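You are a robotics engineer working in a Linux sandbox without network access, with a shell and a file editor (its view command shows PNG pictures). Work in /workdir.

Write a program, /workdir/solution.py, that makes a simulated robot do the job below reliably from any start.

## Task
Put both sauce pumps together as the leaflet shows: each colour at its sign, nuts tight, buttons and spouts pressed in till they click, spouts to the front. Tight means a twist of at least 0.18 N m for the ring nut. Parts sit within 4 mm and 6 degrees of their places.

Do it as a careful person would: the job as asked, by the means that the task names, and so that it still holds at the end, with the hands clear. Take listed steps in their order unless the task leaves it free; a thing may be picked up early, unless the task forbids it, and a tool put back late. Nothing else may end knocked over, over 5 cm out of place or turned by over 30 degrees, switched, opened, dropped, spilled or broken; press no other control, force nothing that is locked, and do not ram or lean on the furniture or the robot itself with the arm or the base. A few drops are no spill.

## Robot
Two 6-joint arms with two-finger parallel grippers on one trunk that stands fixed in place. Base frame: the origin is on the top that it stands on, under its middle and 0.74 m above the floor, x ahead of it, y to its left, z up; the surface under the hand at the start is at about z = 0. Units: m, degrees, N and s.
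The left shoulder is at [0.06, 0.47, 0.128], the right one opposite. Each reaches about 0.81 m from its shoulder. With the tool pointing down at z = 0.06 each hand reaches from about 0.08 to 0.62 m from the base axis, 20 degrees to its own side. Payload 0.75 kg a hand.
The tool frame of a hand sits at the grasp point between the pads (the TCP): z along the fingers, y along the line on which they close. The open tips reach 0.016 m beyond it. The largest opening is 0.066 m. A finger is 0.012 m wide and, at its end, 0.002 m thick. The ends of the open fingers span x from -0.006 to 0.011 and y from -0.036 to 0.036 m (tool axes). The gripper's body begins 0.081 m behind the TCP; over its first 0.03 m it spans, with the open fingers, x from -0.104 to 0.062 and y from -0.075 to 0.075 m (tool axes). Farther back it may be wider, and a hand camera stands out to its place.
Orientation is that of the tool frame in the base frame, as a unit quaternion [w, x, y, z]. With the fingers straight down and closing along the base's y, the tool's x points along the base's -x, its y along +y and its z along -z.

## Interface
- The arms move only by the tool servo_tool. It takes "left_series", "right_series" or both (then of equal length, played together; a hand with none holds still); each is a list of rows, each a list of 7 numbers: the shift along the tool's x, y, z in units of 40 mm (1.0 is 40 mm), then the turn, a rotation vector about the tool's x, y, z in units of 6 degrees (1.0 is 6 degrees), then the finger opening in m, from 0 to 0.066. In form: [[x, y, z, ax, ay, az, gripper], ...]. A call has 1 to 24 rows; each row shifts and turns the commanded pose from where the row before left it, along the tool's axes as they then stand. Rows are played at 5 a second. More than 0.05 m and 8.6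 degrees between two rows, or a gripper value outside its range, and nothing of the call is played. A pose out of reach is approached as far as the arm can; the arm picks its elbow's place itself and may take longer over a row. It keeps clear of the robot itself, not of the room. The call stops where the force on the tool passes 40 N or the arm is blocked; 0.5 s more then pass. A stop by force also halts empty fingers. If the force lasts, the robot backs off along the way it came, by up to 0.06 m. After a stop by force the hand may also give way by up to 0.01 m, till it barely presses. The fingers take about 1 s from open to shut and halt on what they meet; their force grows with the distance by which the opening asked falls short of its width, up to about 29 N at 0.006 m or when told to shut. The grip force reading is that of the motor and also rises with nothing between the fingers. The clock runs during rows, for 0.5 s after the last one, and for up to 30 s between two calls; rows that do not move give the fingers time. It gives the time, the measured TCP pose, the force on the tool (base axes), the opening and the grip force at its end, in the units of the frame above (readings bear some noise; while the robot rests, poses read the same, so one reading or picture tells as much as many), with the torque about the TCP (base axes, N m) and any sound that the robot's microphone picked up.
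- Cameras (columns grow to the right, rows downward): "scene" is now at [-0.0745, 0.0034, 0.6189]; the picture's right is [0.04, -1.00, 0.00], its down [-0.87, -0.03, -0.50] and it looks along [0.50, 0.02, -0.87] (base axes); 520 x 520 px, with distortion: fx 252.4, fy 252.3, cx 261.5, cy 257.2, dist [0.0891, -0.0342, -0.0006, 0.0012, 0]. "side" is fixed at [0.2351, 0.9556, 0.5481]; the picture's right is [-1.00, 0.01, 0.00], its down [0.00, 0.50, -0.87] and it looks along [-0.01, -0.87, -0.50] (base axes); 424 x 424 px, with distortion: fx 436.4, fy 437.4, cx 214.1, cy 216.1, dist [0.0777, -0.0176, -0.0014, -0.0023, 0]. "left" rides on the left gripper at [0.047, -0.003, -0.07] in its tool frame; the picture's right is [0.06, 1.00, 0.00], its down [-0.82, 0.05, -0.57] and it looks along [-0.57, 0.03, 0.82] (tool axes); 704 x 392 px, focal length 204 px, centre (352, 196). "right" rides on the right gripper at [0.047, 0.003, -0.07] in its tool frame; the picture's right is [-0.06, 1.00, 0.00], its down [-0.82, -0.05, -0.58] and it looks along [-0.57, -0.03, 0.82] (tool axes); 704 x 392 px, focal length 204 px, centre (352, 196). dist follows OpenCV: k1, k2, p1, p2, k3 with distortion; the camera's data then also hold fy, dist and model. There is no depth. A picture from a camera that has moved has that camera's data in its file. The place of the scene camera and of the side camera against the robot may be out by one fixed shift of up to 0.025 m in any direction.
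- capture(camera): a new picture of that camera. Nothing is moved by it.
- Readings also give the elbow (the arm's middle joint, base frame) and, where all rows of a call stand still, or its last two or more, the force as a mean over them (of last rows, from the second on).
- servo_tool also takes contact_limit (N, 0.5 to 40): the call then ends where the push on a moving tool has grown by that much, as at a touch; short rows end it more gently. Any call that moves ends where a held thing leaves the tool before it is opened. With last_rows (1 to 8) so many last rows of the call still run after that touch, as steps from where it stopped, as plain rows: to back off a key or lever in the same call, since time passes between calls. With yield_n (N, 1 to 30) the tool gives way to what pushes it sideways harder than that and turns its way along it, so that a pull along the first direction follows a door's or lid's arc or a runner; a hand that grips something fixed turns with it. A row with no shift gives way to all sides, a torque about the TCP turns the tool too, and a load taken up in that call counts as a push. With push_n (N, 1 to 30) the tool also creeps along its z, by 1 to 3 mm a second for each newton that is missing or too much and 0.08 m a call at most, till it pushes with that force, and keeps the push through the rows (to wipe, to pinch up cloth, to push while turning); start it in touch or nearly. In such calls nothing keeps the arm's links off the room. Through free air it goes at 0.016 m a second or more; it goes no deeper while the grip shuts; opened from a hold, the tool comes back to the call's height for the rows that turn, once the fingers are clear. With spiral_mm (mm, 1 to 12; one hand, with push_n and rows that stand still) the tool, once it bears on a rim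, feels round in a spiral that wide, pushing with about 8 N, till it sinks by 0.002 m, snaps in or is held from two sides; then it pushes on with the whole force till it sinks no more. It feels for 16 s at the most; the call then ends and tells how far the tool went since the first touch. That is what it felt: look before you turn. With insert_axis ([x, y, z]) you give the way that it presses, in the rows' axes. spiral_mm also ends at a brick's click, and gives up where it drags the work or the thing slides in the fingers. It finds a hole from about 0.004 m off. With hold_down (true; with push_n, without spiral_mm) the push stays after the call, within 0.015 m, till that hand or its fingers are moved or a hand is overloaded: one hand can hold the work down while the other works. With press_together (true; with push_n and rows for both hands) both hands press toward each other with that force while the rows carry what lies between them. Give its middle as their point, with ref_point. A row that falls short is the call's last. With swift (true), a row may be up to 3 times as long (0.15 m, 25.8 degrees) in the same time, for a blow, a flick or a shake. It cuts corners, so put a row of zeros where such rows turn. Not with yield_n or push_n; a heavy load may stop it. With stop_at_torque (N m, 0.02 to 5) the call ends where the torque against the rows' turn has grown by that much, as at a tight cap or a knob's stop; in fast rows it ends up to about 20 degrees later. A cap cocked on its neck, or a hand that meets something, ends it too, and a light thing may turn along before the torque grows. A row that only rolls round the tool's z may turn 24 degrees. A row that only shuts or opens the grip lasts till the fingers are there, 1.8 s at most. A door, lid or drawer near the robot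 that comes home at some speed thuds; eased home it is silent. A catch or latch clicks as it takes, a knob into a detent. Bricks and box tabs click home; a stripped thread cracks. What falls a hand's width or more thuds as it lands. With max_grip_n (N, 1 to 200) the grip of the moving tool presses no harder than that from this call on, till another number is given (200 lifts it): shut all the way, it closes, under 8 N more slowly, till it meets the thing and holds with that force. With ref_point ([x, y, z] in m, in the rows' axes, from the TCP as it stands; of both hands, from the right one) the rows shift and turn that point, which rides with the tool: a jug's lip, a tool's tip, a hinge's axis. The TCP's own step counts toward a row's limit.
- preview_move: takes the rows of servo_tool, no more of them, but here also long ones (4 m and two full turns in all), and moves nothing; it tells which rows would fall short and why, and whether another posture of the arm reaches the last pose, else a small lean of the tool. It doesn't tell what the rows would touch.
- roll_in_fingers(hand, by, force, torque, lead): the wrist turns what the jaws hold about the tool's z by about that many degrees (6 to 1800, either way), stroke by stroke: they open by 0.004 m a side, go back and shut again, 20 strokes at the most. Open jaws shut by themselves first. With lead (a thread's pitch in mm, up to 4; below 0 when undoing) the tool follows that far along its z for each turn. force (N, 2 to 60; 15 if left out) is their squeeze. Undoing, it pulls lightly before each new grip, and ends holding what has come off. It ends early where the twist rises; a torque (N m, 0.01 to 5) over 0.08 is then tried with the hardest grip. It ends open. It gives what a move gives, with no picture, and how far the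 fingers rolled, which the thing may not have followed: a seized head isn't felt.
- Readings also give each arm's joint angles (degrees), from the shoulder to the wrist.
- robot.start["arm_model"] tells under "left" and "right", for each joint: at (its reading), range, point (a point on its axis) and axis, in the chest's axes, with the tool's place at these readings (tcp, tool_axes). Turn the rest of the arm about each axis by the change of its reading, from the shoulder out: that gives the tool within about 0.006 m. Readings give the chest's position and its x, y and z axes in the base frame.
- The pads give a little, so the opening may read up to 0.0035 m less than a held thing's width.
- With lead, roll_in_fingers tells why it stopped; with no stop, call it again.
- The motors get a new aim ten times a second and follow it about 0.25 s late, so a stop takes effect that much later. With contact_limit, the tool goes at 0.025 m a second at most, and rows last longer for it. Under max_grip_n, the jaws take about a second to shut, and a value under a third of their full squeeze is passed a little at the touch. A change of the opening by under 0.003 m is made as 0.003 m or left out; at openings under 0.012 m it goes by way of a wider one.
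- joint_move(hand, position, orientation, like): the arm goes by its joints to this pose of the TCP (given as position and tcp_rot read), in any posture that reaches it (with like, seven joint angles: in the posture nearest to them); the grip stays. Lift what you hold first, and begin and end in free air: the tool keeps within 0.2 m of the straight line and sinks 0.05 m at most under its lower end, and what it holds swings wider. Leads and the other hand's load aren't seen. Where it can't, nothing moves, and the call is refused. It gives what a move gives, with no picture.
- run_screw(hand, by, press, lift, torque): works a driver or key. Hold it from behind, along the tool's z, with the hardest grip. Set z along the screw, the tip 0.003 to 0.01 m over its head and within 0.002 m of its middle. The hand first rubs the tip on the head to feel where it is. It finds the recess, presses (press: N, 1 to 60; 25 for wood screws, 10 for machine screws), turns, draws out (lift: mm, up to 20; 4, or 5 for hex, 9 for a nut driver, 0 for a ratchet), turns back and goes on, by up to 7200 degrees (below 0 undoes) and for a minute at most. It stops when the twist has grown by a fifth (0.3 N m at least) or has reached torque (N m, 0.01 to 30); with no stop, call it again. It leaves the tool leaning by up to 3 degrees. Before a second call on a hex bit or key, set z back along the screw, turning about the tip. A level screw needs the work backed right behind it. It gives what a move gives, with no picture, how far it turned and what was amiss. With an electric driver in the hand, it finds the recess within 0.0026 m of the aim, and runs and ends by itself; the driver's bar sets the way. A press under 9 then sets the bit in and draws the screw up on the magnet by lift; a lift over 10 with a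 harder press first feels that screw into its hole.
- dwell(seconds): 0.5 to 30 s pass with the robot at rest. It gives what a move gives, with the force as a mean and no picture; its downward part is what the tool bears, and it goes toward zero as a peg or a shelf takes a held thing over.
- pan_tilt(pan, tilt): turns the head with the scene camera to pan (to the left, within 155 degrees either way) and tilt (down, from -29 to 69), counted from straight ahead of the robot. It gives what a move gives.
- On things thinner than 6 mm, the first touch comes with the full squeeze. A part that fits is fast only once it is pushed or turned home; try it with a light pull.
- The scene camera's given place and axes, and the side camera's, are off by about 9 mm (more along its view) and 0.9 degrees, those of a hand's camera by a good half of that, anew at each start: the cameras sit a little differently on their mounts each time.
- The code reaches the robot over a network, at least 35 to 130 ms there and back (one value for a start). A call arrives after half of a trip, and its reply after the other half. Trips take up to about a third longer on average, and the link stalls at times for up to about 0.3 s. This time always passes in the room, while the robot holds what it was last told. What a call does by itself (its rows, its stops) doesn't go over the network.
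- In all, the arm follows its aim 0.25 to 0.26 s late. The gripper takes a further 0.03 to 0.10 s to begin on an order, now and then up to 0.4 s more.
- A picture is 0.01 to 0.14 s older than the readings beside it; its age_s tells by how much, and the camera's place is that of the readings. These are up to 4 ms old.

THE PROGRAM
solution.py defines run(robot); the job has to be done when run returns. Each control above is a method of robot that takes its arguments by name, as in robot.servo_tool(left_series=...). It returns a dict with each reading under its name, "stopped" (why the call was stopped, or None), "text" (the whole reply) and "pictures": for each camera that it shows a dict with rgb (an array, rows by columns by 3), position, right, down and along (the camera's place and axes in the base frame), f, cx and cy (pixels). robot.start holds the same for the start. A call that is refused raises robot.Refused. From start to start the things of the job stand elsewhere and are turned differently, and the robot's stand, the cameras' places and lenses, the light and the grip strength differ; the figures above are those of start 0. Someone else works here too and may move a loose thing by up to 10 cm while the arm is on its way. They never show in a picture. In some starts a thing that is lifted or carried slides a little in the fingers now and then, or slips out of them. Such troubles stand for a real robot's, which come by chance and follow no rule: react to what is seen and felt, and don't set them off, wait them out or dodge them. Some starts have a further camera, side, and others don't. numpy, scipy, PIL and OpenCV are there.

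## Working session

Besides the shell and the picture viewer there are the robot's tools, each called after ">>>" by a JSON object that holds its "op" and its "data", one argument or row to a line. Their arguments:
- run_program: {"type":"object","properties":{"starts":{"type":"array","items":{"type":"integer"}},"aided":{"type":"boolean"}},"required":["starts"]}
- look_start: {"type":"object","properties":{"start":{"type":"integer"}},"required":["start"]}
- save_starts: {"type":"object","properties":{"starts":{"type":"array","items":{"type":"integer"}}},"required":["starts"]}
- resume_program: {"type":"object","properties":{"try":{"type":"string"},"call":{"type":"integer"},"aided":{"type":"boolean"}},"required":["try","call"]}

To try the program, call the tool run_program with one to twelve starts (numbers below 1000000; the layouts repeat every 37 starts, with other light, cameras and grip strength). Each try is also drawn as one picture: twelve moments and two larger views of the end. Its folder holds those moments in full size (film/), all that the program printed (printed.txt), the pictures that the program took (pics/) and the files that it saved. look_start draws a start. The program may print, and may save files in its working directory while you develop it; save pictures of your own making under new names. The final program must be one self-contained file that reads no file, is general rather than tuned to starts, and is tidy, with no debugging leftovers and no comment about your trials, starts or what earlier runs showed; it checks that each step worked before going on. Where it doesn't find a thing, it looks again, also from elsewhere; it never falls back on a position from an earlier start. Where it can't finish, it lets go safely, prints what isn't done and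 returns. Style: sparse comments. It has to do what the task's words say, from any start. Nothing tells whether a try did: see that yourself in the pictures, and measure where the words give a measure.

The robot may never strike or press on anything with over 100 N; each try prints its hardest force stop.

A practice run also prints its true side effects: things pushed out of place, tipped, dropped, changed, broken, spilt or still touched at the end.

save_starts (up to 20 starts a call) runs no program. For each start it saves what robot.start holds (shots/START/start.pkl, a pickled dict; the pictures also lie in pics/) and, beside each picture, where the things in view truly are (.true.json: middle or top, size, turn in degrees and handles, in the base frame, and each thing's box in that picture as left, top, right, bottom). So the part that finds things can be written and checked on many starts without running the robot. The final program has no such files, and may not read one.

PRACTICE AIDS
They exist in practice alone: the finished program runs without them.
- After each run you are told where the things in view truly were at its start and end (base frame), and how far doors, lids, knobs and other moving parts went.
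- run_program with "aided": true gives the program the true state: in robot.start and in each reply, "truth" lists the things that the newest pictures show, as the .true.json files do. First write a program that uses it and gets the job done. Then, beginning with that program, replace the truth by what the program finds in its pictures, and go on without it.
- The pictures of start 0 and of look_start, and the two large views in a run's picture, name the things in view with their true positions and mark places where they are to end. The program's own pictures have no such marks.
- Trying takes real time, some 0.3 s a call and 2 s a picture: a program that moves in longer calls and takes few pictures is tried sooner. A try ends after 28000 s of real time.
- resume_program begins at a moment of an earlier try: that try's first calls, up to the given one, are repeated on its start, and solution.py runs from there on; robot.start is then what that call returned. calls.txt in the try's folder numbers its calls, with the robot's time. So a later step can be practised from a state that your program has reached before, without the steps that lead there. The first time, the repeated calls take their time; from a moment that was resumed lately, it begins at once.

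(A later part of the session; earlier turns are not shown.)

```bash
cd /workdir; cat src/a_base.py src/c_calib.py
```

```text
"""Puts two sauce pumps together with a two-armed robot."""
import functools
import itertools

import cv2
import numpy as np
from scipy import ndimage, sparse
from scipy.optimize import least_squares
from scipy.spatial.transform import Rotation

SIDE = {'left': 1, 'right': -1}
UP = np.array([0.0, 0.0, 1.0])
OPEN = 0.066
rad, deg, norm = np.radians, np.degrees, np.linalg.norm


class Trouble(Exception):
    """A step did not work; it may be tried again."""


# ---------------------------------------------------------------- geometry

def unit(v):
    v = np.asarray(v, float)
    return v / np.maximum(norm(v, axis=-1, keepdims=True), 1e-12)


def dot(a, b):
    return (a * b).sum(-1)


def about(axis, angle):
    """Rotation about a coordinate axis, for one angle or many."""
    c, s = np.cos(angle), np.sin(angle)
    i, j = (axis + 1) % 3, (axis + 2) % 3
    R = np.zeros(np.shape(angle) + (3, 3))
    R[..., axis, axis], R[..., i, i], R[..., j, j], R[..., j, i], R[..., i, j] = 1, c, c, s, -s
    return R


rx, ry, rz = (functools.partial(about, axis) for axis in range(3))


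def turn(v):
    return Rotation.from_rotvec(v).as_matrix()


def turn_of(R):
    return Rotation.from_matrix(R).as_rotvec()


def swing(a, b):
    """The shortest rotation that takes direction a to direction b."""
    n = np.cross(a, b)
    return turn(unit(n) * np.arctan2(norm(n), np.dot(a, b)))


def between(a, b):
    return deg(np.arctan2(norm(np.cross(a, b)), np.dot(a, b)))


def wrap(a):
    return (a + np.pi) % (2 * np.pi) - np.pi


def hand_down(yaw, pitch=0.0, lean=0.0):
    """Tool axes: fingers down, pitched toward the heading yaw, leaned sideways (degrees)."""
    return rz(rad(yaw)) @ ry(-rad(pitch)) @ np.diag([-1.0, 1.0, -1.0]) @ rx(rad(lean))


# ---------------------------------------------------------------- kinematics

UPPER_ARM = np.array([0.0595, 0.0, 0.3])
FOREARM, HAND = 0.3, 0.1998
JOINT_LOW = rad([-110, -33, 26, -150, 12, -168])
JOINT_HIGH = rad([125, 63, 158, 150, 120, 168])


def shoulder(side):
    return np.array([0.06, 0.47 * side, 0.128])


def forward(side, q):
    """TCP, tool axes, elbow and wrist."""
    q = np.moveaxis(q, -1, 0)
    R = rz(-side * q[0]) @ ry(q[1])
    elbow = shoulder(side) + R @ UPPER_ARM
    R = R @ ry(q[2])
    wrist = elbow + FOREARM * R[..., 2]
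    R = R @ rz(-side * q[3]) @ ry(q[4]) @ rz(-side * q[5])
    return wrist + HAND * R[..., 2], R, elbow, wrist


def inverse(side, p, R, slack=0.0):
    """Joint angles with the elbow up; NaN where the pose is out of reach."""
    x, y, z = np.moveaxis(p - HAND * R[..., 2] - shoulder(side), -1, 0)
    a, b, d = norm(UPPER_ARM), FOREARM, np.sqrt(x * x + y * y + z * z)
    bend, heading = np.arctan2(UPPER_ARM[0], UPPER_ARM[2]), np.arctan2(y, x)
    q1 = np.arccos(z / d) - np.arccos(np.clip((a * a + d * d - b * b) / (2 * a * d), -1, 1)) - bend
    q2 = np.pi - np.arccos(np.clip((a * a + b * b - d * d) / (2 * a * b), -1, 1)) + bend
    M = np.swapaxes(rz(heading) @ ry(q1 + q2), -1, -2) @ R
    q = np.stack([-side * heading, q1, q2, -side * np.arctan2(M[..., 1, 2], M[..., 0, 2]),
                  np.arccos(np.clip(M[..., 2, 2], -1, 1)), -side * np.arctan2(M[..., 2, 1], -M[..., 2, 0])], -1)
    within = ((q > JOINT_LOW - slack) & (q < JOINT_HIGH + slack)).all(-1) & (np.hypot(x, y) > 0.12)
    return np.where(within[..., None], q, np.nan)


# ---------------------------------------------------------------- pictures and calibration

# Corners of a finger's two sections: x, distance outward from the pad, z.
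FINGER = [np.array([[-2, 0, 16.5], [10, 0, 16.5], [-2, 2, 16.5], [10, 2, 16.5],
                    [-19, 7, -38], [22, 7, -38], [-19, 24, -38], [22, 24, -38]]) / 1000,
          np.array([[-19, 7, -38], [22, 7, -38], [-19, 24, -38], [22, 24, -38], [30, 9, -47], [30, 31, -47],
                    [32, 60, -58], [-25, 60, -58], [-25, 8, -58], [36, 8, -58]]) / 1000]


def pick(image, uv):
    """The image's values at pixel positions of any shape."""
    flat = uv.reshape(-1, 2).astype(np.float32)
    grid = np.resize(flat, (-(-len(flat) // 512), 512, 2)) if len(flat) else np.zeros((1, 1, 2), np.float32)
    values = cv2.remap(image, grid, None, cv2.INTER_LINEAR)
    return values.reshape(-1, *image.shape[2:])[:len(flat)].reshape(uv.shape[:-1] + image.shape[2:])


def blur(image, sigma):
    return cv2.GaussianBlur(image, (0, 0), sigma)


class View:
    """A hand camera's picture with the place from which it was taken."""

    def __init__(self, picture, side, q, opening):
        self.rgb = np.ascontiguousarray(picture['rgb'], np.uint8)
        self.side, self.q, self.opening = side, q, opening
        self.f = float(picture['f'])
        self.centre = np.array([picture['cx'] - 0.5, picture['cy'] - 0.5])
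        u, _, w = np.linalg.svd(np.array([picture['right'], picture['down'], picture['along']], float).T)
        self.told = np.array(picture['position'], float), u @ w
        self.place(np.zeros(15))

    def placed(self, errors):
        """True camera and tool poses, given the errors of the joints' zeros, the camera's mount and the arm's foot."""
        p0, R0 = forward(self.side, self.q)[:2]
        p1, R1 = forward(self.side, self.q + errors[:6])[:2]
        p1, D = p1 + errors[12:], R1 @ R0.T
        return p1 + D @ (self.told[0] - p0) + R1 @ errors[6:9], D @ self.told[1] @ turn(errors[9:12]), (p1, R1)

    def place(self, errors):
        self.C, self.R, self.hand = self.placed(errors)
        self.free = self.free_mask(2)

    def project(self, points):
        P = (points - self.C) @ self.R
        return self.f * P[..., :2] / np.maximum(P[..., 2:], 0.004) + self.centre

    def shows(self, points, blockers):
        shown = (pick(self.free, self.project(points)) > 0) & ((points - self.C) @ self.R[:, 2] > 0.02)
        for thing in blockers:
            shown[shown] = ~thing.hides(points[shown], self.C)
        return shown

    def free_mask(self, margin):
        """1 where the picture shows the room and not the hand's own fingers."""
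        mask = np.ones(self.rgb.shape[:2], np.uint8)
        for sign, corners in itertools.product((-1, 1), FINGER):
            corners = (corners + [0, self.opening / 2, 0]) * [1, sign, 1]
            uv = self.project(self.hand[0] + corners @ self.hand[1].T)
            cv2.fillConvexPoly(mask, cv2.convexHull(np.round(uv).astype(np.int32)), 0)
        mask[[0, -1]] = mask[:, [0, -1]] = 0
        return cv2.erode(mask, np.ones((2 * margin + 1,) * 2, np.uint8))

    def tone(self):
        return blur(np.sqrt(self.rgb.astype(np.float32) + 4), 0.6)

    def whiteness(self):
        return blur(self.tone.min(2), 0.6)

    def gradients(self):
        """Edge direction as a doubled angle, and edge strength, in units of the picture's grain."""
        gx, gy = (cv2.Scharr(self.tone, -1, *d, scale=1 / 32) for d in ((1, 0), (0, 1)))
        xx, yy, xy = (gx * gx).sum(2), (gy * gy).sum(2), (gx * gy).sum(2)
        return np.dstack([xx - yy, 2 * xy, xx + yy]) / np.float32(0.015 + 4 * np.median(xx + yy))

    def texture(self):
        return np.log1p(blur(self.gradients[..., 2], 0.8))

    def lines(self):
        g = self.gradients
        return blur(g[..., :2] / (g[..., 2:] + 1), 0.8)

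    def looks(self):
        """How well each pixel suits each finish, from 0 to 1."""
        rgb = blur(self.rgb.astype(np.float32), 0.8) + 4
        fingers = rgb[self.free == 0][::7]
        r, g, b = np.moveaxis(rgb / np.median(fingers / fingers[:, 1:2], 0).astype(np.float32), 2, 0)
        light = (r + g + b) / 3
        looks = {'red': ramp(r / np.maximum(g, b), 1.45, 1.9),
                 'yellow': ramp(g / b, 1.6, 2.0) * ramp(g / r, 0.55, 0.68),
                 'wood': ramp(r / b, 1.12, 1.25) * ramp(b / g, 0.5, 0.6) * ramp(g / b, 1.0, 1.08),
                 'black': ramp(cv2.medianBlur(np.uint8(np.minimum(light, 255)), 25) / light, 1.3, 2.5),
                 'chrome': ramp(blur(self.texture, 1.2), 0.5, 2.4)}
        glint = cv2.dilate(self.whiteness, np.ones((3, 3))) - cv2.medianBlur(np.uint8(15 * self.whiteness), 21) / 15
        looks['shine'] = looks['chrome'] * ramp(blur(glint, 1.2), 0.5, 3)
        return {finish: np.uint8(255 * share) for finish, share in looks.items()}


def ramp(x, low, high):
    return np.clip((x - low) / (high - low), 0, 1)


def match_features(views):
    """Pixel pairs that show the same spot: view numbers a, b and the pixels in each."""
    sift = cv2.SIFT_create(1500, contrastThreshold=0.012)
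    found = []
    for v in views:
        keys, d = sift.detectAndCompute(cv2.cvtColor(v.rgb, cv2.COLOR_RGB2GRAY), v.free_mask(14))
        d = np.zeros((0, 128), np.float32) if d is None else d
        found.append((np.array([k.pt for k in keys]).reshape(-1, 2) - 0.25,
                      np.sqrt(d / (d.sum(1, keepdims=True) + 1e-6))))
    pairs = []
    for a, b in itertools.combinations(range(len(views)), 2):
        (ua, da), (ub, db) = found[a], found[b]
        if min(len(ua), len(ub)) < 10:
            continue
        alike = da @ db.T
        own, best = np.arange(len(ua)), alike.argmax(1)
        first, mutual = alike[own, best], alike.argmax(0)[best] == own
        alike[own, best] = 0
        keep = mutual & (1 - first < 0.75 ** 2 * (1 - alike.max(1)))
        if keep.sum() >= 6:
            pairs.append(np.c_[np.tile([a, b], (keep.sum(), 1)), ua[keep], ub[best[keep]]])
    if not pairs:
        raise Trouble('the pictures have nothing in common')
    pairs = np.vstack(pairs)
    return pairs[:, 0].astype(int), pairs[:, 1].astype(int), pairs[:, 2:4], pairs[:, 4:]


ERROR_SPREAD = np.r_[rad([1, 0.6, 0.6, 3, 3, 3]), 0.006, 0.003, 0.007, rad([0.4] * 3), 0.003, 0.003, 0.002]
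READING_NOISE = np.r_[[0.0002] * 3, rad([0.035] * 3)]


def calibrate(views, pairs):
    """Fits both arms' errors so that the rays of matched pixels meet.

    Places the views and returns the errors by side and the points that were seen."""
    ia, ib, ua, ub = pairs
    n, m, f = len(views), len(ERROR_SPREAD), views[0].f
    la, lb = (unit(np.c_[(u - views[0].centre) / f, np.ones(len(u))]) for u in (ua, ub))
    errors, noise = np.zeros((2, m)), np.zeros((n, 6))
    prior = 1 / np.r_[np.tile(ERROR_SPREAD, 2), np.tile(READING_NOISE, n)] ** 2
    columns = np.c_[ia[:, None] * 6 + np.arange(6), ib[:, None] * 6 + np.arange(6)]
    crowd = np.bincount(ia * n + ib)[ia * n + ib]
    chain = np.c_[np.zeros((6 * n, 2 * m)), np.eye(6 * n)]
    for rounds, scale in enumerate(np.r_[np.geomspace(25, 0.6, 16), [0.5] * 8]):
        for i, v in enumerate(views):
            k = int(v.side < 0)
            C, R, _ = v.placed(errors[k])
            for j in range(m if rounds % 6 == 0 else 0):
                C1, R1, _ = v.placed(errors[k] + 1e-5 * np.eye(m)[j])
                chain[6 * i:6 * i + 6, m * k + j] = np.r_[C1 - C, turn_of(R1 @ R.T)] / 1e-5
            v.C, v.R = C + noise[i, :3], turn(noise[i, 3:]) @ R
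        Cs, Rs = np.array([v.C for v in views]), np.array([v.R for v in views])
        a, b = np.einsum('nij,nj->ni', Rs[ia], la), np.einsum('nij,nj->ni', Rs[ib], lb)
        t, ab = Cs[ib] - Cs[ia], np.cross(a, b)
        bt, ta = np.cross(b, t), np.cross(t, a)
        spread = np.sqrt(dot(bt, bt) * la[:, 2] ** 2 + dot(ta, ta) * lb[:, 2] ** 2) / f + 1e-9
        miss, sine2 = dot(t, ab) / spread, dot(ab, ab) + 1e-9
        far_a, far_b = -dot(bt, ab) / sine2, dot(ta, ab) / sine2
        valid = (far_a > 0.06) & (far_b > 0.06) & (norm(t, axis=1) > 0.03)
        weight = valid / (1 + (miss / scale) ** 2) ** 2 / scale ** 2 / (1 + crowd / 100)
        by_t = ab - t * (dot(t, ab) / np.maximum(dot(t, t), 1e-9))[:, None]
        J = np.c_[-by_t, np.cross(a, bt), by_t, np.cross(b, ta)] / spread[:, None]
        J = sparse.csr_matrix((J.ravel(), columns.ravel(), np.arange(len(J) + 1) * 12), (len(J), 6 * n))
        H = chain.T @ (J.T @ sparse.diags(weight) @ J).toarray() @ chain + np.diag(prior)
        x = np.r_[errors.ravel(), noise.ravel()]
        x = x - np.linalg.solve(H, chain.T @ (J.T @ (weight * miss)) + prior * x)
        errors, noise = x[:2 * m].reshape(2, m), x[2 * m:].reshape(n, 6)
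    for v in views:
        v.place(errors[int(v.side < 0)])
    good = valid & (np.abs(miss) < 0.7) & (sine2 > 0.03)
    points = (Cs[ia] + a * far_a[:, None] + Cs[ib] + b * far_b[:, None])[good] / 2
    return {1: errors[0], -1: errors[1]}, points
```

```bash
cd /workdir; cat src/e_parts.py
```

```text
# ---------------------------------------------------------------- shapes (given in mm)

def circle(n):
    a = (np.arange(n) + 0.5) * 2 * np.pi / n
    return np.c_[np.cos(a), np.sin(a), 0 * a]


def spaced(a, b, step):
    n = max(int(norm(np.subtract(b, a)) / step), 1)
    return a + np.subtract(b, a) * (np.arange(n)[:, None] + 0.5) / n


class Block:
    """A box or a cylinder that the arms keep clear of."""

    def __init__(self, middle, half, R=np.eye(3)):
        self.middle, self.half, self.R = np.array(middle, float), np.array(half, float), R

    def distance(self, points):
        d = np.abs((points - self.middle) @ self.R)
        if len(self.half) == 2:
            d = np.stack([np.hypot(d[..., 0], d[..., 1]), d[..., 2]], -1)
        d = d - self.half
        return norm(np.maximum(d, 0), axis=-1) + np.minimum(d.max(-1), 0)


def post(x, y, radius, top, bottom=0.0):
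    return Block([x, y, (top + bottom) / 2], [radius, (top - bottom) / 2])


class Solid:
    """A body of revolution; its profile runs from the bottom's middle outward, up, and into the bore."""
    round = True

    def __init__(self, profile):
        self.r, self.z = np.array(profile, float).T / 1000
        self.normals = unit(np.c_[np.diff(self.z), -np.diff(self.r)])
        self.radius, self.bottom, self.height = self.r.max(), self.z.min(), self.z.max()
        self.outside = slice(0, self.z.argmax() + 1)
        corners = np.c_[self.r, self.z][self.outside]
        rings = np.vstack([corners, *(spaced(a, b, 0.012) for a, b in zip(corners, corners[1:]) if b[1] - a[1] > 0.02)])
        self.cloud = np.vstack([circle(12) * r + z * UP for r, z in rings if r])
        self.blocks = [post(0, 0, self.r[k:k + 2].max(), self.z[k + 1], self.z[k])
                       for k in range(self.outside.stop - 1) if self.z[k + 1] > self.z[k]]

    def hides(self, points, eye):
        r, z = self.r[self.outside] - 0.0004, self.z[self.outside]
        ray = eye - points
        t = (z - points[:, 2:]) / (ray[:, 2:] + 1e-12)
        through = norm(points[:, None, :2] + t[..., None] * ray[:, None, :2], axis=2) < r
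        nearest = points + ray * np.clip(-dot(points[:, :2], ray[:, :2]) / (dot(ray[:, :2], ray[:, :2]) + 1e-12), 0, 1)[:, None]
        inside = norm(nearest[:, :2], axis=1) < np.interp(nearest[:, 2], z, r, 0, 0)
        hidden = (through & (t > 0.001) & (t < 1)).any(1) | (inside & (norm(nearest - points, axis=1) > 1e-4))
        at_mouth = np.maximum(norm(points[:, :2], axis=1), norm(points[:, :2] + t[:, -1:] * ray[:, :2], axis=1))
        return hidden & (at_mouth >= self.r[-1])

    def edges(self, eye):
        """Points and directions of the creases and outlines that show from eye."""
        found, far, bearing = [], norm(eye[:2]), np.arctan2(eye[1], eye[0])
        for k in range(1, len(self.r) - 1):
            r, z, (a, b) = self.r[k], self.z[k], self.normals[k - 1:k + 1]
            out = circle(int(8 + r * 1300))
            facing = np.c_[out @ eye - r, np.full(len(out), eye[2] - z)] @ np.c_[a, b] > 0
            out = out[facing.any(1) if a[0] * b[1] > a[1] * b[0] else facing.all(1)]
            found.append((out * r + z * UP, np.cross(UP, out), k < self.outside.stop))
            if k + 1 < self.outside.stop and b[0] > 0.5 and self.z[k + 1] - z > 0.003:
                cos = (r - b[1] * (eye[2] - z) / b[0]) / (far + 1e-9)
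                for angle in bearing + np.array([-1, 1]) * np.arccos(cos) if abs(cos) < 1 else ():
                    out = np.array([np.cos(angle), np.sin(angle), 0])
                    ends = out * r + z * UP, out * self.r[k + 1] + self.z[k + 1] * UP
                    line = spaced(*ends, 0.003)
                    found.append((line, 0 * line + unit(ends[1] - ends[0]), True))
        points, along = (np.vstack([f[i] for f in found]) for i in (0, 1))
        shown = ~(np.concatenate([np.full(len(f[0]), f[2]) for f in found]) & self.hides(points, eye))
        return points[shown], along[shown]


class Tube:
    round = False

    def __init__(self, line, radius):
        line = np.array([(u, 0, z) for u, z in line]) / 1000
        self.spine = np.vstack([spaced(a, b, 0.003) for a, b in zip(line, line[1:])])
        self.along = unit(ndimage.gaussian_filter1d(np.gradient(self.spine, axis=0), 0.8, 0, mode='nearest'))
        self.cloud = np.vstack([self.spine[::2] + d * radius / 1000 for d in (*circle(4), UP, -UP)] + [np.zeros(3)])
        self.radius, self.bottom, self.height = radius / 1000, 0.0, line[:, 2].max() + radius / 1000
        self.blocks = [Block((a + b) / 2, [self.radius, norm(b - a) / 2 + 0.002], swing(UP, unit(b - a)))
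                       for a, b in zip(line, line[1:])]

    def hides(self, points, eye):
        ray, to = unit(eye - points)[:, None], self.spine - points[:, None]
        return ((norm(np.cross(to, ray), axis=2) < 0.85 * self.radius) & (dot(to, ray) > self.radius)).any(1)

    def edges(self, eye):
        aside = np.cross(self.along, unit(eye - self.spine))
        keep = np.tile(norm(aside, axis=1) > 0.3, 2)
        points = np.vstack([self.spine + sign * self.radius * unit(aside) for sign in (-1, 1)])
        keep &= ~self.hides(points, eye)
        return points[keep], np.tile(self.along, (2, 1))[keep]


class Stand:
    """Origin on the top plate's middle; x runs from the red sign to the yellow one, the front is at -y."""
    round = False
    HALF, HEIGHT = np.array([0.127, 0.072]), 0.1257
    NECKS = {'red': np.array([-0.06, 0.015, 0]), 'yellow': np.array([0.06, 0.015, 0])}
    TO_SOCKET = np.array([0, -0.057, 0])
    NECK = Solid([(0, 0), (20.5, 0), (20.5, 15.3), (18, 15.3), (16.2, 13.3), (16.2, 0)])
    SOCKET = Solid([(0, 0), (11, 0), (11, 13.3), (7.5, 13.3), (5.5, 11.3), (5.5, 0)])
    blocks = [Block([0, 0, -HEIGHT / 2], [*HALF, HEIGHT / 2]), *(post(x, 0.015, 0.0215, 0.0153) for x in (-0.06, 0.06)),
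              *(post(x, -0.042, 0.011, 0.0133) for x in (-0.06, 0.06))]

    def hides(self, points, eye):
        low, high = np.r_[-self.HALF, -self.HEIGHT], np.r_[self.HALF, -0.001]
        a, b = ((corner - points) / (eye - points + 1e-12) for corner in (low, high))
        return np.maximum(np.minimum(a, b).max(1), 0) < np.minimum(np.maximum(a, b).min(1), 1)

    def edges(self, eye):
        found = []
        for neck in self.NECKS.values():
            out = circle(60)
            out = out[~self.NECK.hides(out * 0.04, eye - neck)]
            found.append((neck + out * 0.04, np.cross(UP, out)))
            for solid, at in ((self.NECK, neck), (self.SOCKET, neck + self.TO_SOCKET)):
                points, along = solid.edges(eye - at)
                found.append((at + points[points[:, 2] > 0.011], along[points[:, 2] > 0.011]))
        return tuple(np.vstack([f[i] for f in found]) for i in (0, 1))


class Tray:
    HALF, FLOOR, RIM = 0.12, 0.008, 0.013
    blocks = [Block(rz(a) @ [0.1175, 0, 0.0065], [0.0025, 0.12, 0.0065], rz(a)) for a in rad([0, 90, 180, 270])]
    blocks.append(Block([0, 0, 0], [HALF, HALF, FLOOR - 0.002]))

    def edges(self, eye):
        side = spaced([self.HALF, -self.HALF, 0], [self.HALF, self.HALF, 0], 0.008)
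        sides = [rz(a) for a in rad([0, 90, 180, 270])]
        return (np.vstack([side @ R.T + UP * (0.003 if eye @ R[:, 0] > self.HALF else self.RIM) for R in sides]),
                np.vstack([0 * side + R[:, 1] for R in sides]))


class Kind:
    """A sort of part: its shape, its finish, points inside it that show the finish, and whether it may lie."""

    def __init__(self, name, shape, finish, marrow, may_lie=False):
        self.name, self.shape, self.finish, self.may_lie = name, shape, finish, may_lie
        self.marrow = np.array(marrow, float) / 1000
        self.core, self.sort = self.marrow[0], name.split()[-1]

    def stances(self, lying):
        """Ways to rest: the part's axes, and the height of its core over the floor."""
        if not lying:
            return [(rz(a), self.core[2] - self.shape.bottom) for a in rad([0] if self.shape.round else np.arange(0, 360, 8))]
        tip = np.pi / 2 + (rad(8.8) if 'plunger' in self.name else 0)
        lift = -((self.shape.cloud - self.core) @ ry(tip).T)[:, 2].min()
        return [(rz(a) @ ry(tip), lift) for a in rad(np.arange(0, 360, 12))]


def axial(*heights):
    return [(0, 0, z) for z in heights]


PLUNGER = Solid([(0, 0), (13, 0), (13, 12), (5, 12), (5, 64), (0, 64)])
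BUTTON = Solid([(0, 0), (12, 0), (12, 12), (19, 12), (19, 24), (15, 28), (0, 28)])
KINDS = {kind.name: kind for kind in [
    Kind('barrel', Solid([(0, 0), (14, 0), (16, 2), (16, 80), (19, 80), (19, 92), (13.8, 92), (13.4, 80)]),
         'chrome', [(0, 0, 91), *(circle(6) * 16 + 91 * UP)], True),
    Kind('ball', Solid([(0, -8), (4, -7), (7, -4), (8, 0), (7, 4), (4, 7), (0, 8)]), 'shine', axial(0)),
    Kind('spring', Solid([(0, 0), (13, 0), (13, 50), (10.6, 50), (10.6, 0)]), 'chrome', axial(25, 10, 40), True),
    Kind('nut', Solid([(0, 0), (26, 0), (26, 28), (5.8, 28), (5.8, 26)]), 'black', axial(27)),
    Kind('spout', Tube([(0, 24), (0, 50), (4, 60), (13, 67), (58, 68), (68, 62), (75, 43)], 5), 'chrome',
         [(35, 0, 67.5), (0, 0, 45), (13, 0, 67), (58, 0, 68), (72, 0, 52)]),
    *(Kind(f'{colour} plunger', PLUNGER, colour, axial(6, 25, 40, 55), True) for colour in Stand.NECKS),
    *(Kind(f'{colour} button', BUTTON, colour, [(0, 0, 20), (11, 0, 20), (-11, 0, 20), (0, 11, 20), (0, -11, 20)])
      for colour in Stand.NECKS)]}


class Thing:
    """A shape at a place."""

    def __init__(self, shape, p, R, kind=None):
        self.shape, self.p, self.R, self.kind = shape, np.array(p, float), R, kind
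        self.score = 0.0

    def at(self, local):
        return self.p + np.asarray(local) @ self.R.T

    def seen_from(self, p, R):
        return Thing(self.shape, (self.p - p) @ R, R.T @ self.R, self.kind)

    def carried_to(self, p, R):
        return Thing(self.shape, p + R @ self.p, R @ self.R, self.kind)

    def turned(self, D, pivot):
        return Thing(self.shape, pivot + D @ (self.p - pivot), D @ self.R, self.kind)

    @property
    def blocks(self):
        return [Block(self.at(b.middle), b.half, self.R @ b.R) for b in self.shape.blocks]

    def hides(self, points, eye):
        return self.shape.hides((points - self.p) @ self.R, (eye - self.p) @ self.R)

    def edges(self, view, blockers):
        """Edge points in the room, and their directions in the picture."""
        points, along = self.shape.edges((view.C - self.p) @ self.R)
        points = self.at(points)
        shown = view.shows(points, blockers)
        points, along = points[shown], along[shown] @ self.R.T
        return points, unit(view.project(points + 1e-4 * along) - view.project(points))


# ---------------------------------------------------------------- finding things

def doubled(direction):
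    """The doubled angle of the normal to an edge that runs this way."""
    x, y = direction[..., 0], direction[..., 1]
    return np.stack([y * y - x * x, -2 * x * y], -1)


def watching(views, point, blockers, most=9):
    views = [v for v in views if norm(v.C - point) < 0.6 and v.shows(point[None], blockers)[0]]
    return sorted(views, key=lambda v: norm(v.C - point))[:most]


def edge_score(thing, views, blockers, shifts=np.zeros((1, 3))):
    """How well the thing's edges match the pictures at each of these shifts, from 0 to 1."""
    total, count = np.zeros(len(shifts)), 40
    for v in views:
        points, along = thing.edges(v, blockers)
        total += dot(pick(v.lines, v.project(points + shifts[:, None])), doubled(along)).sum(1)
        count += len(points)
    return total / count


def ranked(values, first, last):
    return np.sort(values.reshape(len(values), -1), 1)[:, first:last].mean(1)


def ball_score(middles, views):
    """How much a ball at each of these places would stand out by its gleam and its reflections."""
    total = 0
    for v in views:
        rings = np.array([1.5, 3, 4.5, 6, 8, 10, 13])[:, None, None] / 1000 * circle(12) @ swing(UP, unit(middles[0] - v.C)).T
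        uv = v.project(middles[:, None, None] + rings)
        white, texture = pick(v.whiteness, uv), pick(v.texture, uv)
        gleam = white[:, :3].mean((1, 2)) - ranked(white[:, 4], 3, 12)
        glint = ranked(white[:, :4], -6, None) - ranked(white[:, 5:], -6, -3)
        busy = ranked(texture[:, 1:4], 0, 27) - ranked(texture[:, 6], 4, 11)
        total += np.clip(np.c_[gleam / 4, glint / 4, busy / 2.5], -1, 1) @ [0.4, 0.35, 0.25]
    return total / (len(views) + 1)


def finish_score(thing, views, blockers):
    points = thing.at(thing.kind.marrow)
    values = np.concatenate([pick(v.looks[thing.kind.finish], v.project(points))[v.shows(points, blockers)] for v in views])
    return values.sum() / 255 / (len(values) + 1)


def fit(thing, views, blockers, spread, capture=(0.002, 0.001, 0.0005, 0.0005), frame=np.eye(3), pivot=None):
    """Moves the thing onto the edges in the pictures. spread: how far it may shift and turn about the frame's axes."""
    p0, R0, x = thing.p, thing.R, np.zeros(6)
    pivot = thing.at(thing.kind.core if thing.kind else np.zeros(3)) if pivot is None else pivot
    for reach in capture:
        J, miss, weight = [np.zeros((0, 6))], [[]], [[]]
        for v in views:
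            points, along = thing.edges(v, blockers)
            if len(points) < 4:
                continue
            normal = along[:, ::-1] * [-1, 1]
            sigma = max(reach * v.f / norm(pivot - v.C), 0.8)
            steps = np.arange(-np.ceil(2.5 * sigma), np.ceil(2.5 * sigma) + 0.1, 0.5)
            uv = v.project(points)[:, None] + steps[:, None] * normal[:, None]
            strength = np.sqrt(np.maximum(dot(pick(v.gradients, uv)[..., :2], doubled(along)[:, None]), 0))
            left, middle, right = strength[:, :-2], strength[:, 1:-1], strength[:, 2:]
            appeal = (middle > left) * (middle >= right) * pick(v.free, uv[:, 1:-1]) * middle / (middle + 3)
            appeal = appeal * np.exp(-0.5 * (steps[1:-1] / sigma) ** 2)
            best = np.arange(len(points)), appeal.argmax(1)
            a, b, c = left[best], middle[best], right[best]
            offset = steps[1:-1][best[1]] + 0.25 * (c - a) / np.maximum(2 * b - a - c, 1e-6)
            P = (points - v.C) @ v.R
            by_point = v.f / P[:, 2:] * np.c_[normal, -dot(normal, P[:, :2]) / P[:, 2]] @ v.R.T
            J.append(np.c_[by_point @ frame, np.cross(points - pivot - frame @ x[:3], by_point) @ frame] / sigma)
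            miss.append(np.clip(offset, -9 * sigma, 9 * sigma) / sigma)
            weight.append((appeal[best] > 0) * (b / (b + 1.5)) ** 2)
        J, miss, weight, step = np.vstack(J), np.concatenate(miss), np.concatenate(weight), np.zeros(6)
        prior = 1 / np.asarray(spread) ** 2
        for scale in (1.5, 1.0, 0.6, 0.6):
            w = weight / (1 + ((miss - J @ step) / scale) ** 2) ** 2
            step = np.linalg.solve(J.T @ (w[:, None] * J) + np.diag(prior), J.T @ (w * miss) - prior * x)
        x = x + step
        D = turn(frame @ x[3:])
        thing.p, thing.R = pivot + frame @ x[:3] + D @ (p0 - pivot), D @ R0


def grid(xs, ys, zs):
    return np.stack(np.meshgrid(xs, ys, zs, indexing='ij'), -1)


def finish_map(views, finish, points, blockers):
    """How much of a finish the pictures agree on at these points, and how many of them show each point."""
    flat = points.reshape(-1, 3)
    total, count = np.zeros((2, len(flat)))
    for v in views:
        near = np.flatnonzero(norm(flat - v.C, axis=1) < 0.55)
        near = near[v.shows(flat[near], blockers)]
        total[near] += pick(v.looks[finish], v.project(flat[near])) / 255
        count[near] += 1
    return (total / (count + 0.7)).reshape(points.shape[:-1]), count.reshape(points.shape[:-1])


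def find_stand(views):
    points = grid(np.arange(0.03, 0.55, 0.004), np.arange(-0.4, 0.4, 0.004), [Stand.HEIGHT])[:, :, 0]
    radius = np.hypot(*np.mgrid[-13:14, -13:14]) * 0.004
    ring, beyond = (radius > 0.026) & (radius < 0.038), (radius > 0.043) & (radius < 0.052) | (radius < 0.014)
    best = {}
    for colour in Stand.NECKS:
        match = cv2.filter2D(finish_map(views, colour, points, [])[0], -1, ring / ring.sum() - beyond / beyond.sum())
        peaks = match == ndimage.maximum_filter(match, 9)
        best[colour] = sorted(zip(match[peaks], map(tuple, points[peaks])), reverse=True)[:5]
    pairs = [(min(a, b), np.array(red), np.array(yellow)) for a, red in best['red'] for b, yellow in best['yellow']
             if abs(norm(np.subtract(red, yellow)) - 0.12) < 0.012]
    score, red, yellow = max(pairs, key=lambda pair: pair[0], default=(0, 0, 0))
    if score < 0.25:
        raise Trouble('the stand is not in sight')
    R = rz(np.arctan2(*(yellow - red)[1::-1]))
    stand = Thing(Stand(), red - R @ Stand.NECKS['red'], R)
    fit(stand, [v for v in views if v.C[2] > 0.2], [], [0.005] * 3 + [0.005, 0.005, 0.05], (0.003, 0.002, 0.001, 0.0005, 0.0005))
    return stand


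FLOORS = (0.0, 0.008)
LOOSE = np.r_[0.004, 0.004, 0.003, rad([1.5, 1.5, 8])]


def settle(kind, seed, views, blockers, floor, lying):
    """The best way for a part to rest with its core near the seed."""
    span = np.arange(-0.009, 0.01, 0.002 if kind.name == 'ball' else 0.003)
    lengthwise = np.arange(-0.024, 0.025, 0.003) if lying or not kind.shape.round else span
    tried = []
    for R, height in kind.stances(lying):
        heading = R[:, 2 if lying else 0]
        shifts = grid(lengthwise, span, FLOORS).reshape(-1, 3) @ rz(np.arctan2(heading[1], heading[0])).T
        thing = Thing(kind.shape, np.r_[seed[:2], floor + height] - R @ kind.core, R, kind)
        tried.append(shifted(thing, views if kind.name == 'ball' else views[:5], blockers, shifts))
    return max(tried, key=lambda thing: thing.score * (0.1 + finish_score(thing, views, blockers)))


def refine(thing, views, blockers):
    kind = thing.kind
    if kind.name == 'ball':
        shifts = grid(*[np.arange(-0.002, 0.0021, 0.0005)] * 2, [-0.001, 0, 0.001]).reshape(-1, 3)
        scores = ball_score(thing.at(kind.core) + shifts, views)
        thing.p, thing.score = thing.p + shifts[scores > scores.max() - 0.03].mean(0), scores.max()
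    else:
        fit(thing, views, blockers, LOOSE)
        thing.score = edge_score(thing, views, blockers)[0]
        thing.marks = thing.score, finish_score(thing, views, blockers), len(views)
        thing.score *= np.sqrt(finish_score(thing, views, blockers))


def shifted(thing, views, blockers, shifts):
    """The thing at that one of the shifts where it suits the pictures best."""
    scores = (ball_score(thing.p + shifts, views) if thing.kind.name == 'ball' else edge_score(thing, views, blockers, shifts))
    best = thing.carried_to(shifts[scores.argmax()], np.eye(3))
    best.score = scores.max()
    return best


def search(kind, views, blockers, taken, area, floor, lying, tries):
    """Likely places of a part within area (x from, to, y from, to) and outside the taken blocks, the best first."""
    height = floor + kind.stances(lying)[0][1]
    points = grid(np.arange(*area[:2], 0.004), np.arange(*area[2:], 0.004), height + np.array(FLOORS))
    share = finish_map(views, kind.finish, points, blockers)[0].max(2)
    size = {'ball': 0.8, 'nut': 0.5, 'barrel': 3.5}.get(kind.name, 1.5)
    share = blur(share, size) - 0.8 * blur(share, 1.5 * size + 2)
    peaks = (share == ndimage.maximum_filter(share, 5)) & (share > 0.02)
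    seeds = points[:, :, 1][peaks][np.argsort(-share[peaks])]
    found = []
    for seed in seeds[gap(seeds, taken) > 0.002][:tries]:
        near = watching(views, seed, blockers)
        if near:
            found.append(settle(kind, seed, near, blockers, floor, lying))
            refine(found[-1], near, blockers)
            found[-1].rank = len(found)
    found = [thing for thing in found if gap(thing.at(kind.marrow), taken).min() > 0.002]
    return sorted(found, key=lambda thing: -thing.score)


def gap(points, blocks):
    return np.min([b.distance(points) for b in blocks] + [np.ones(points.shape[:-1])], 0)
```

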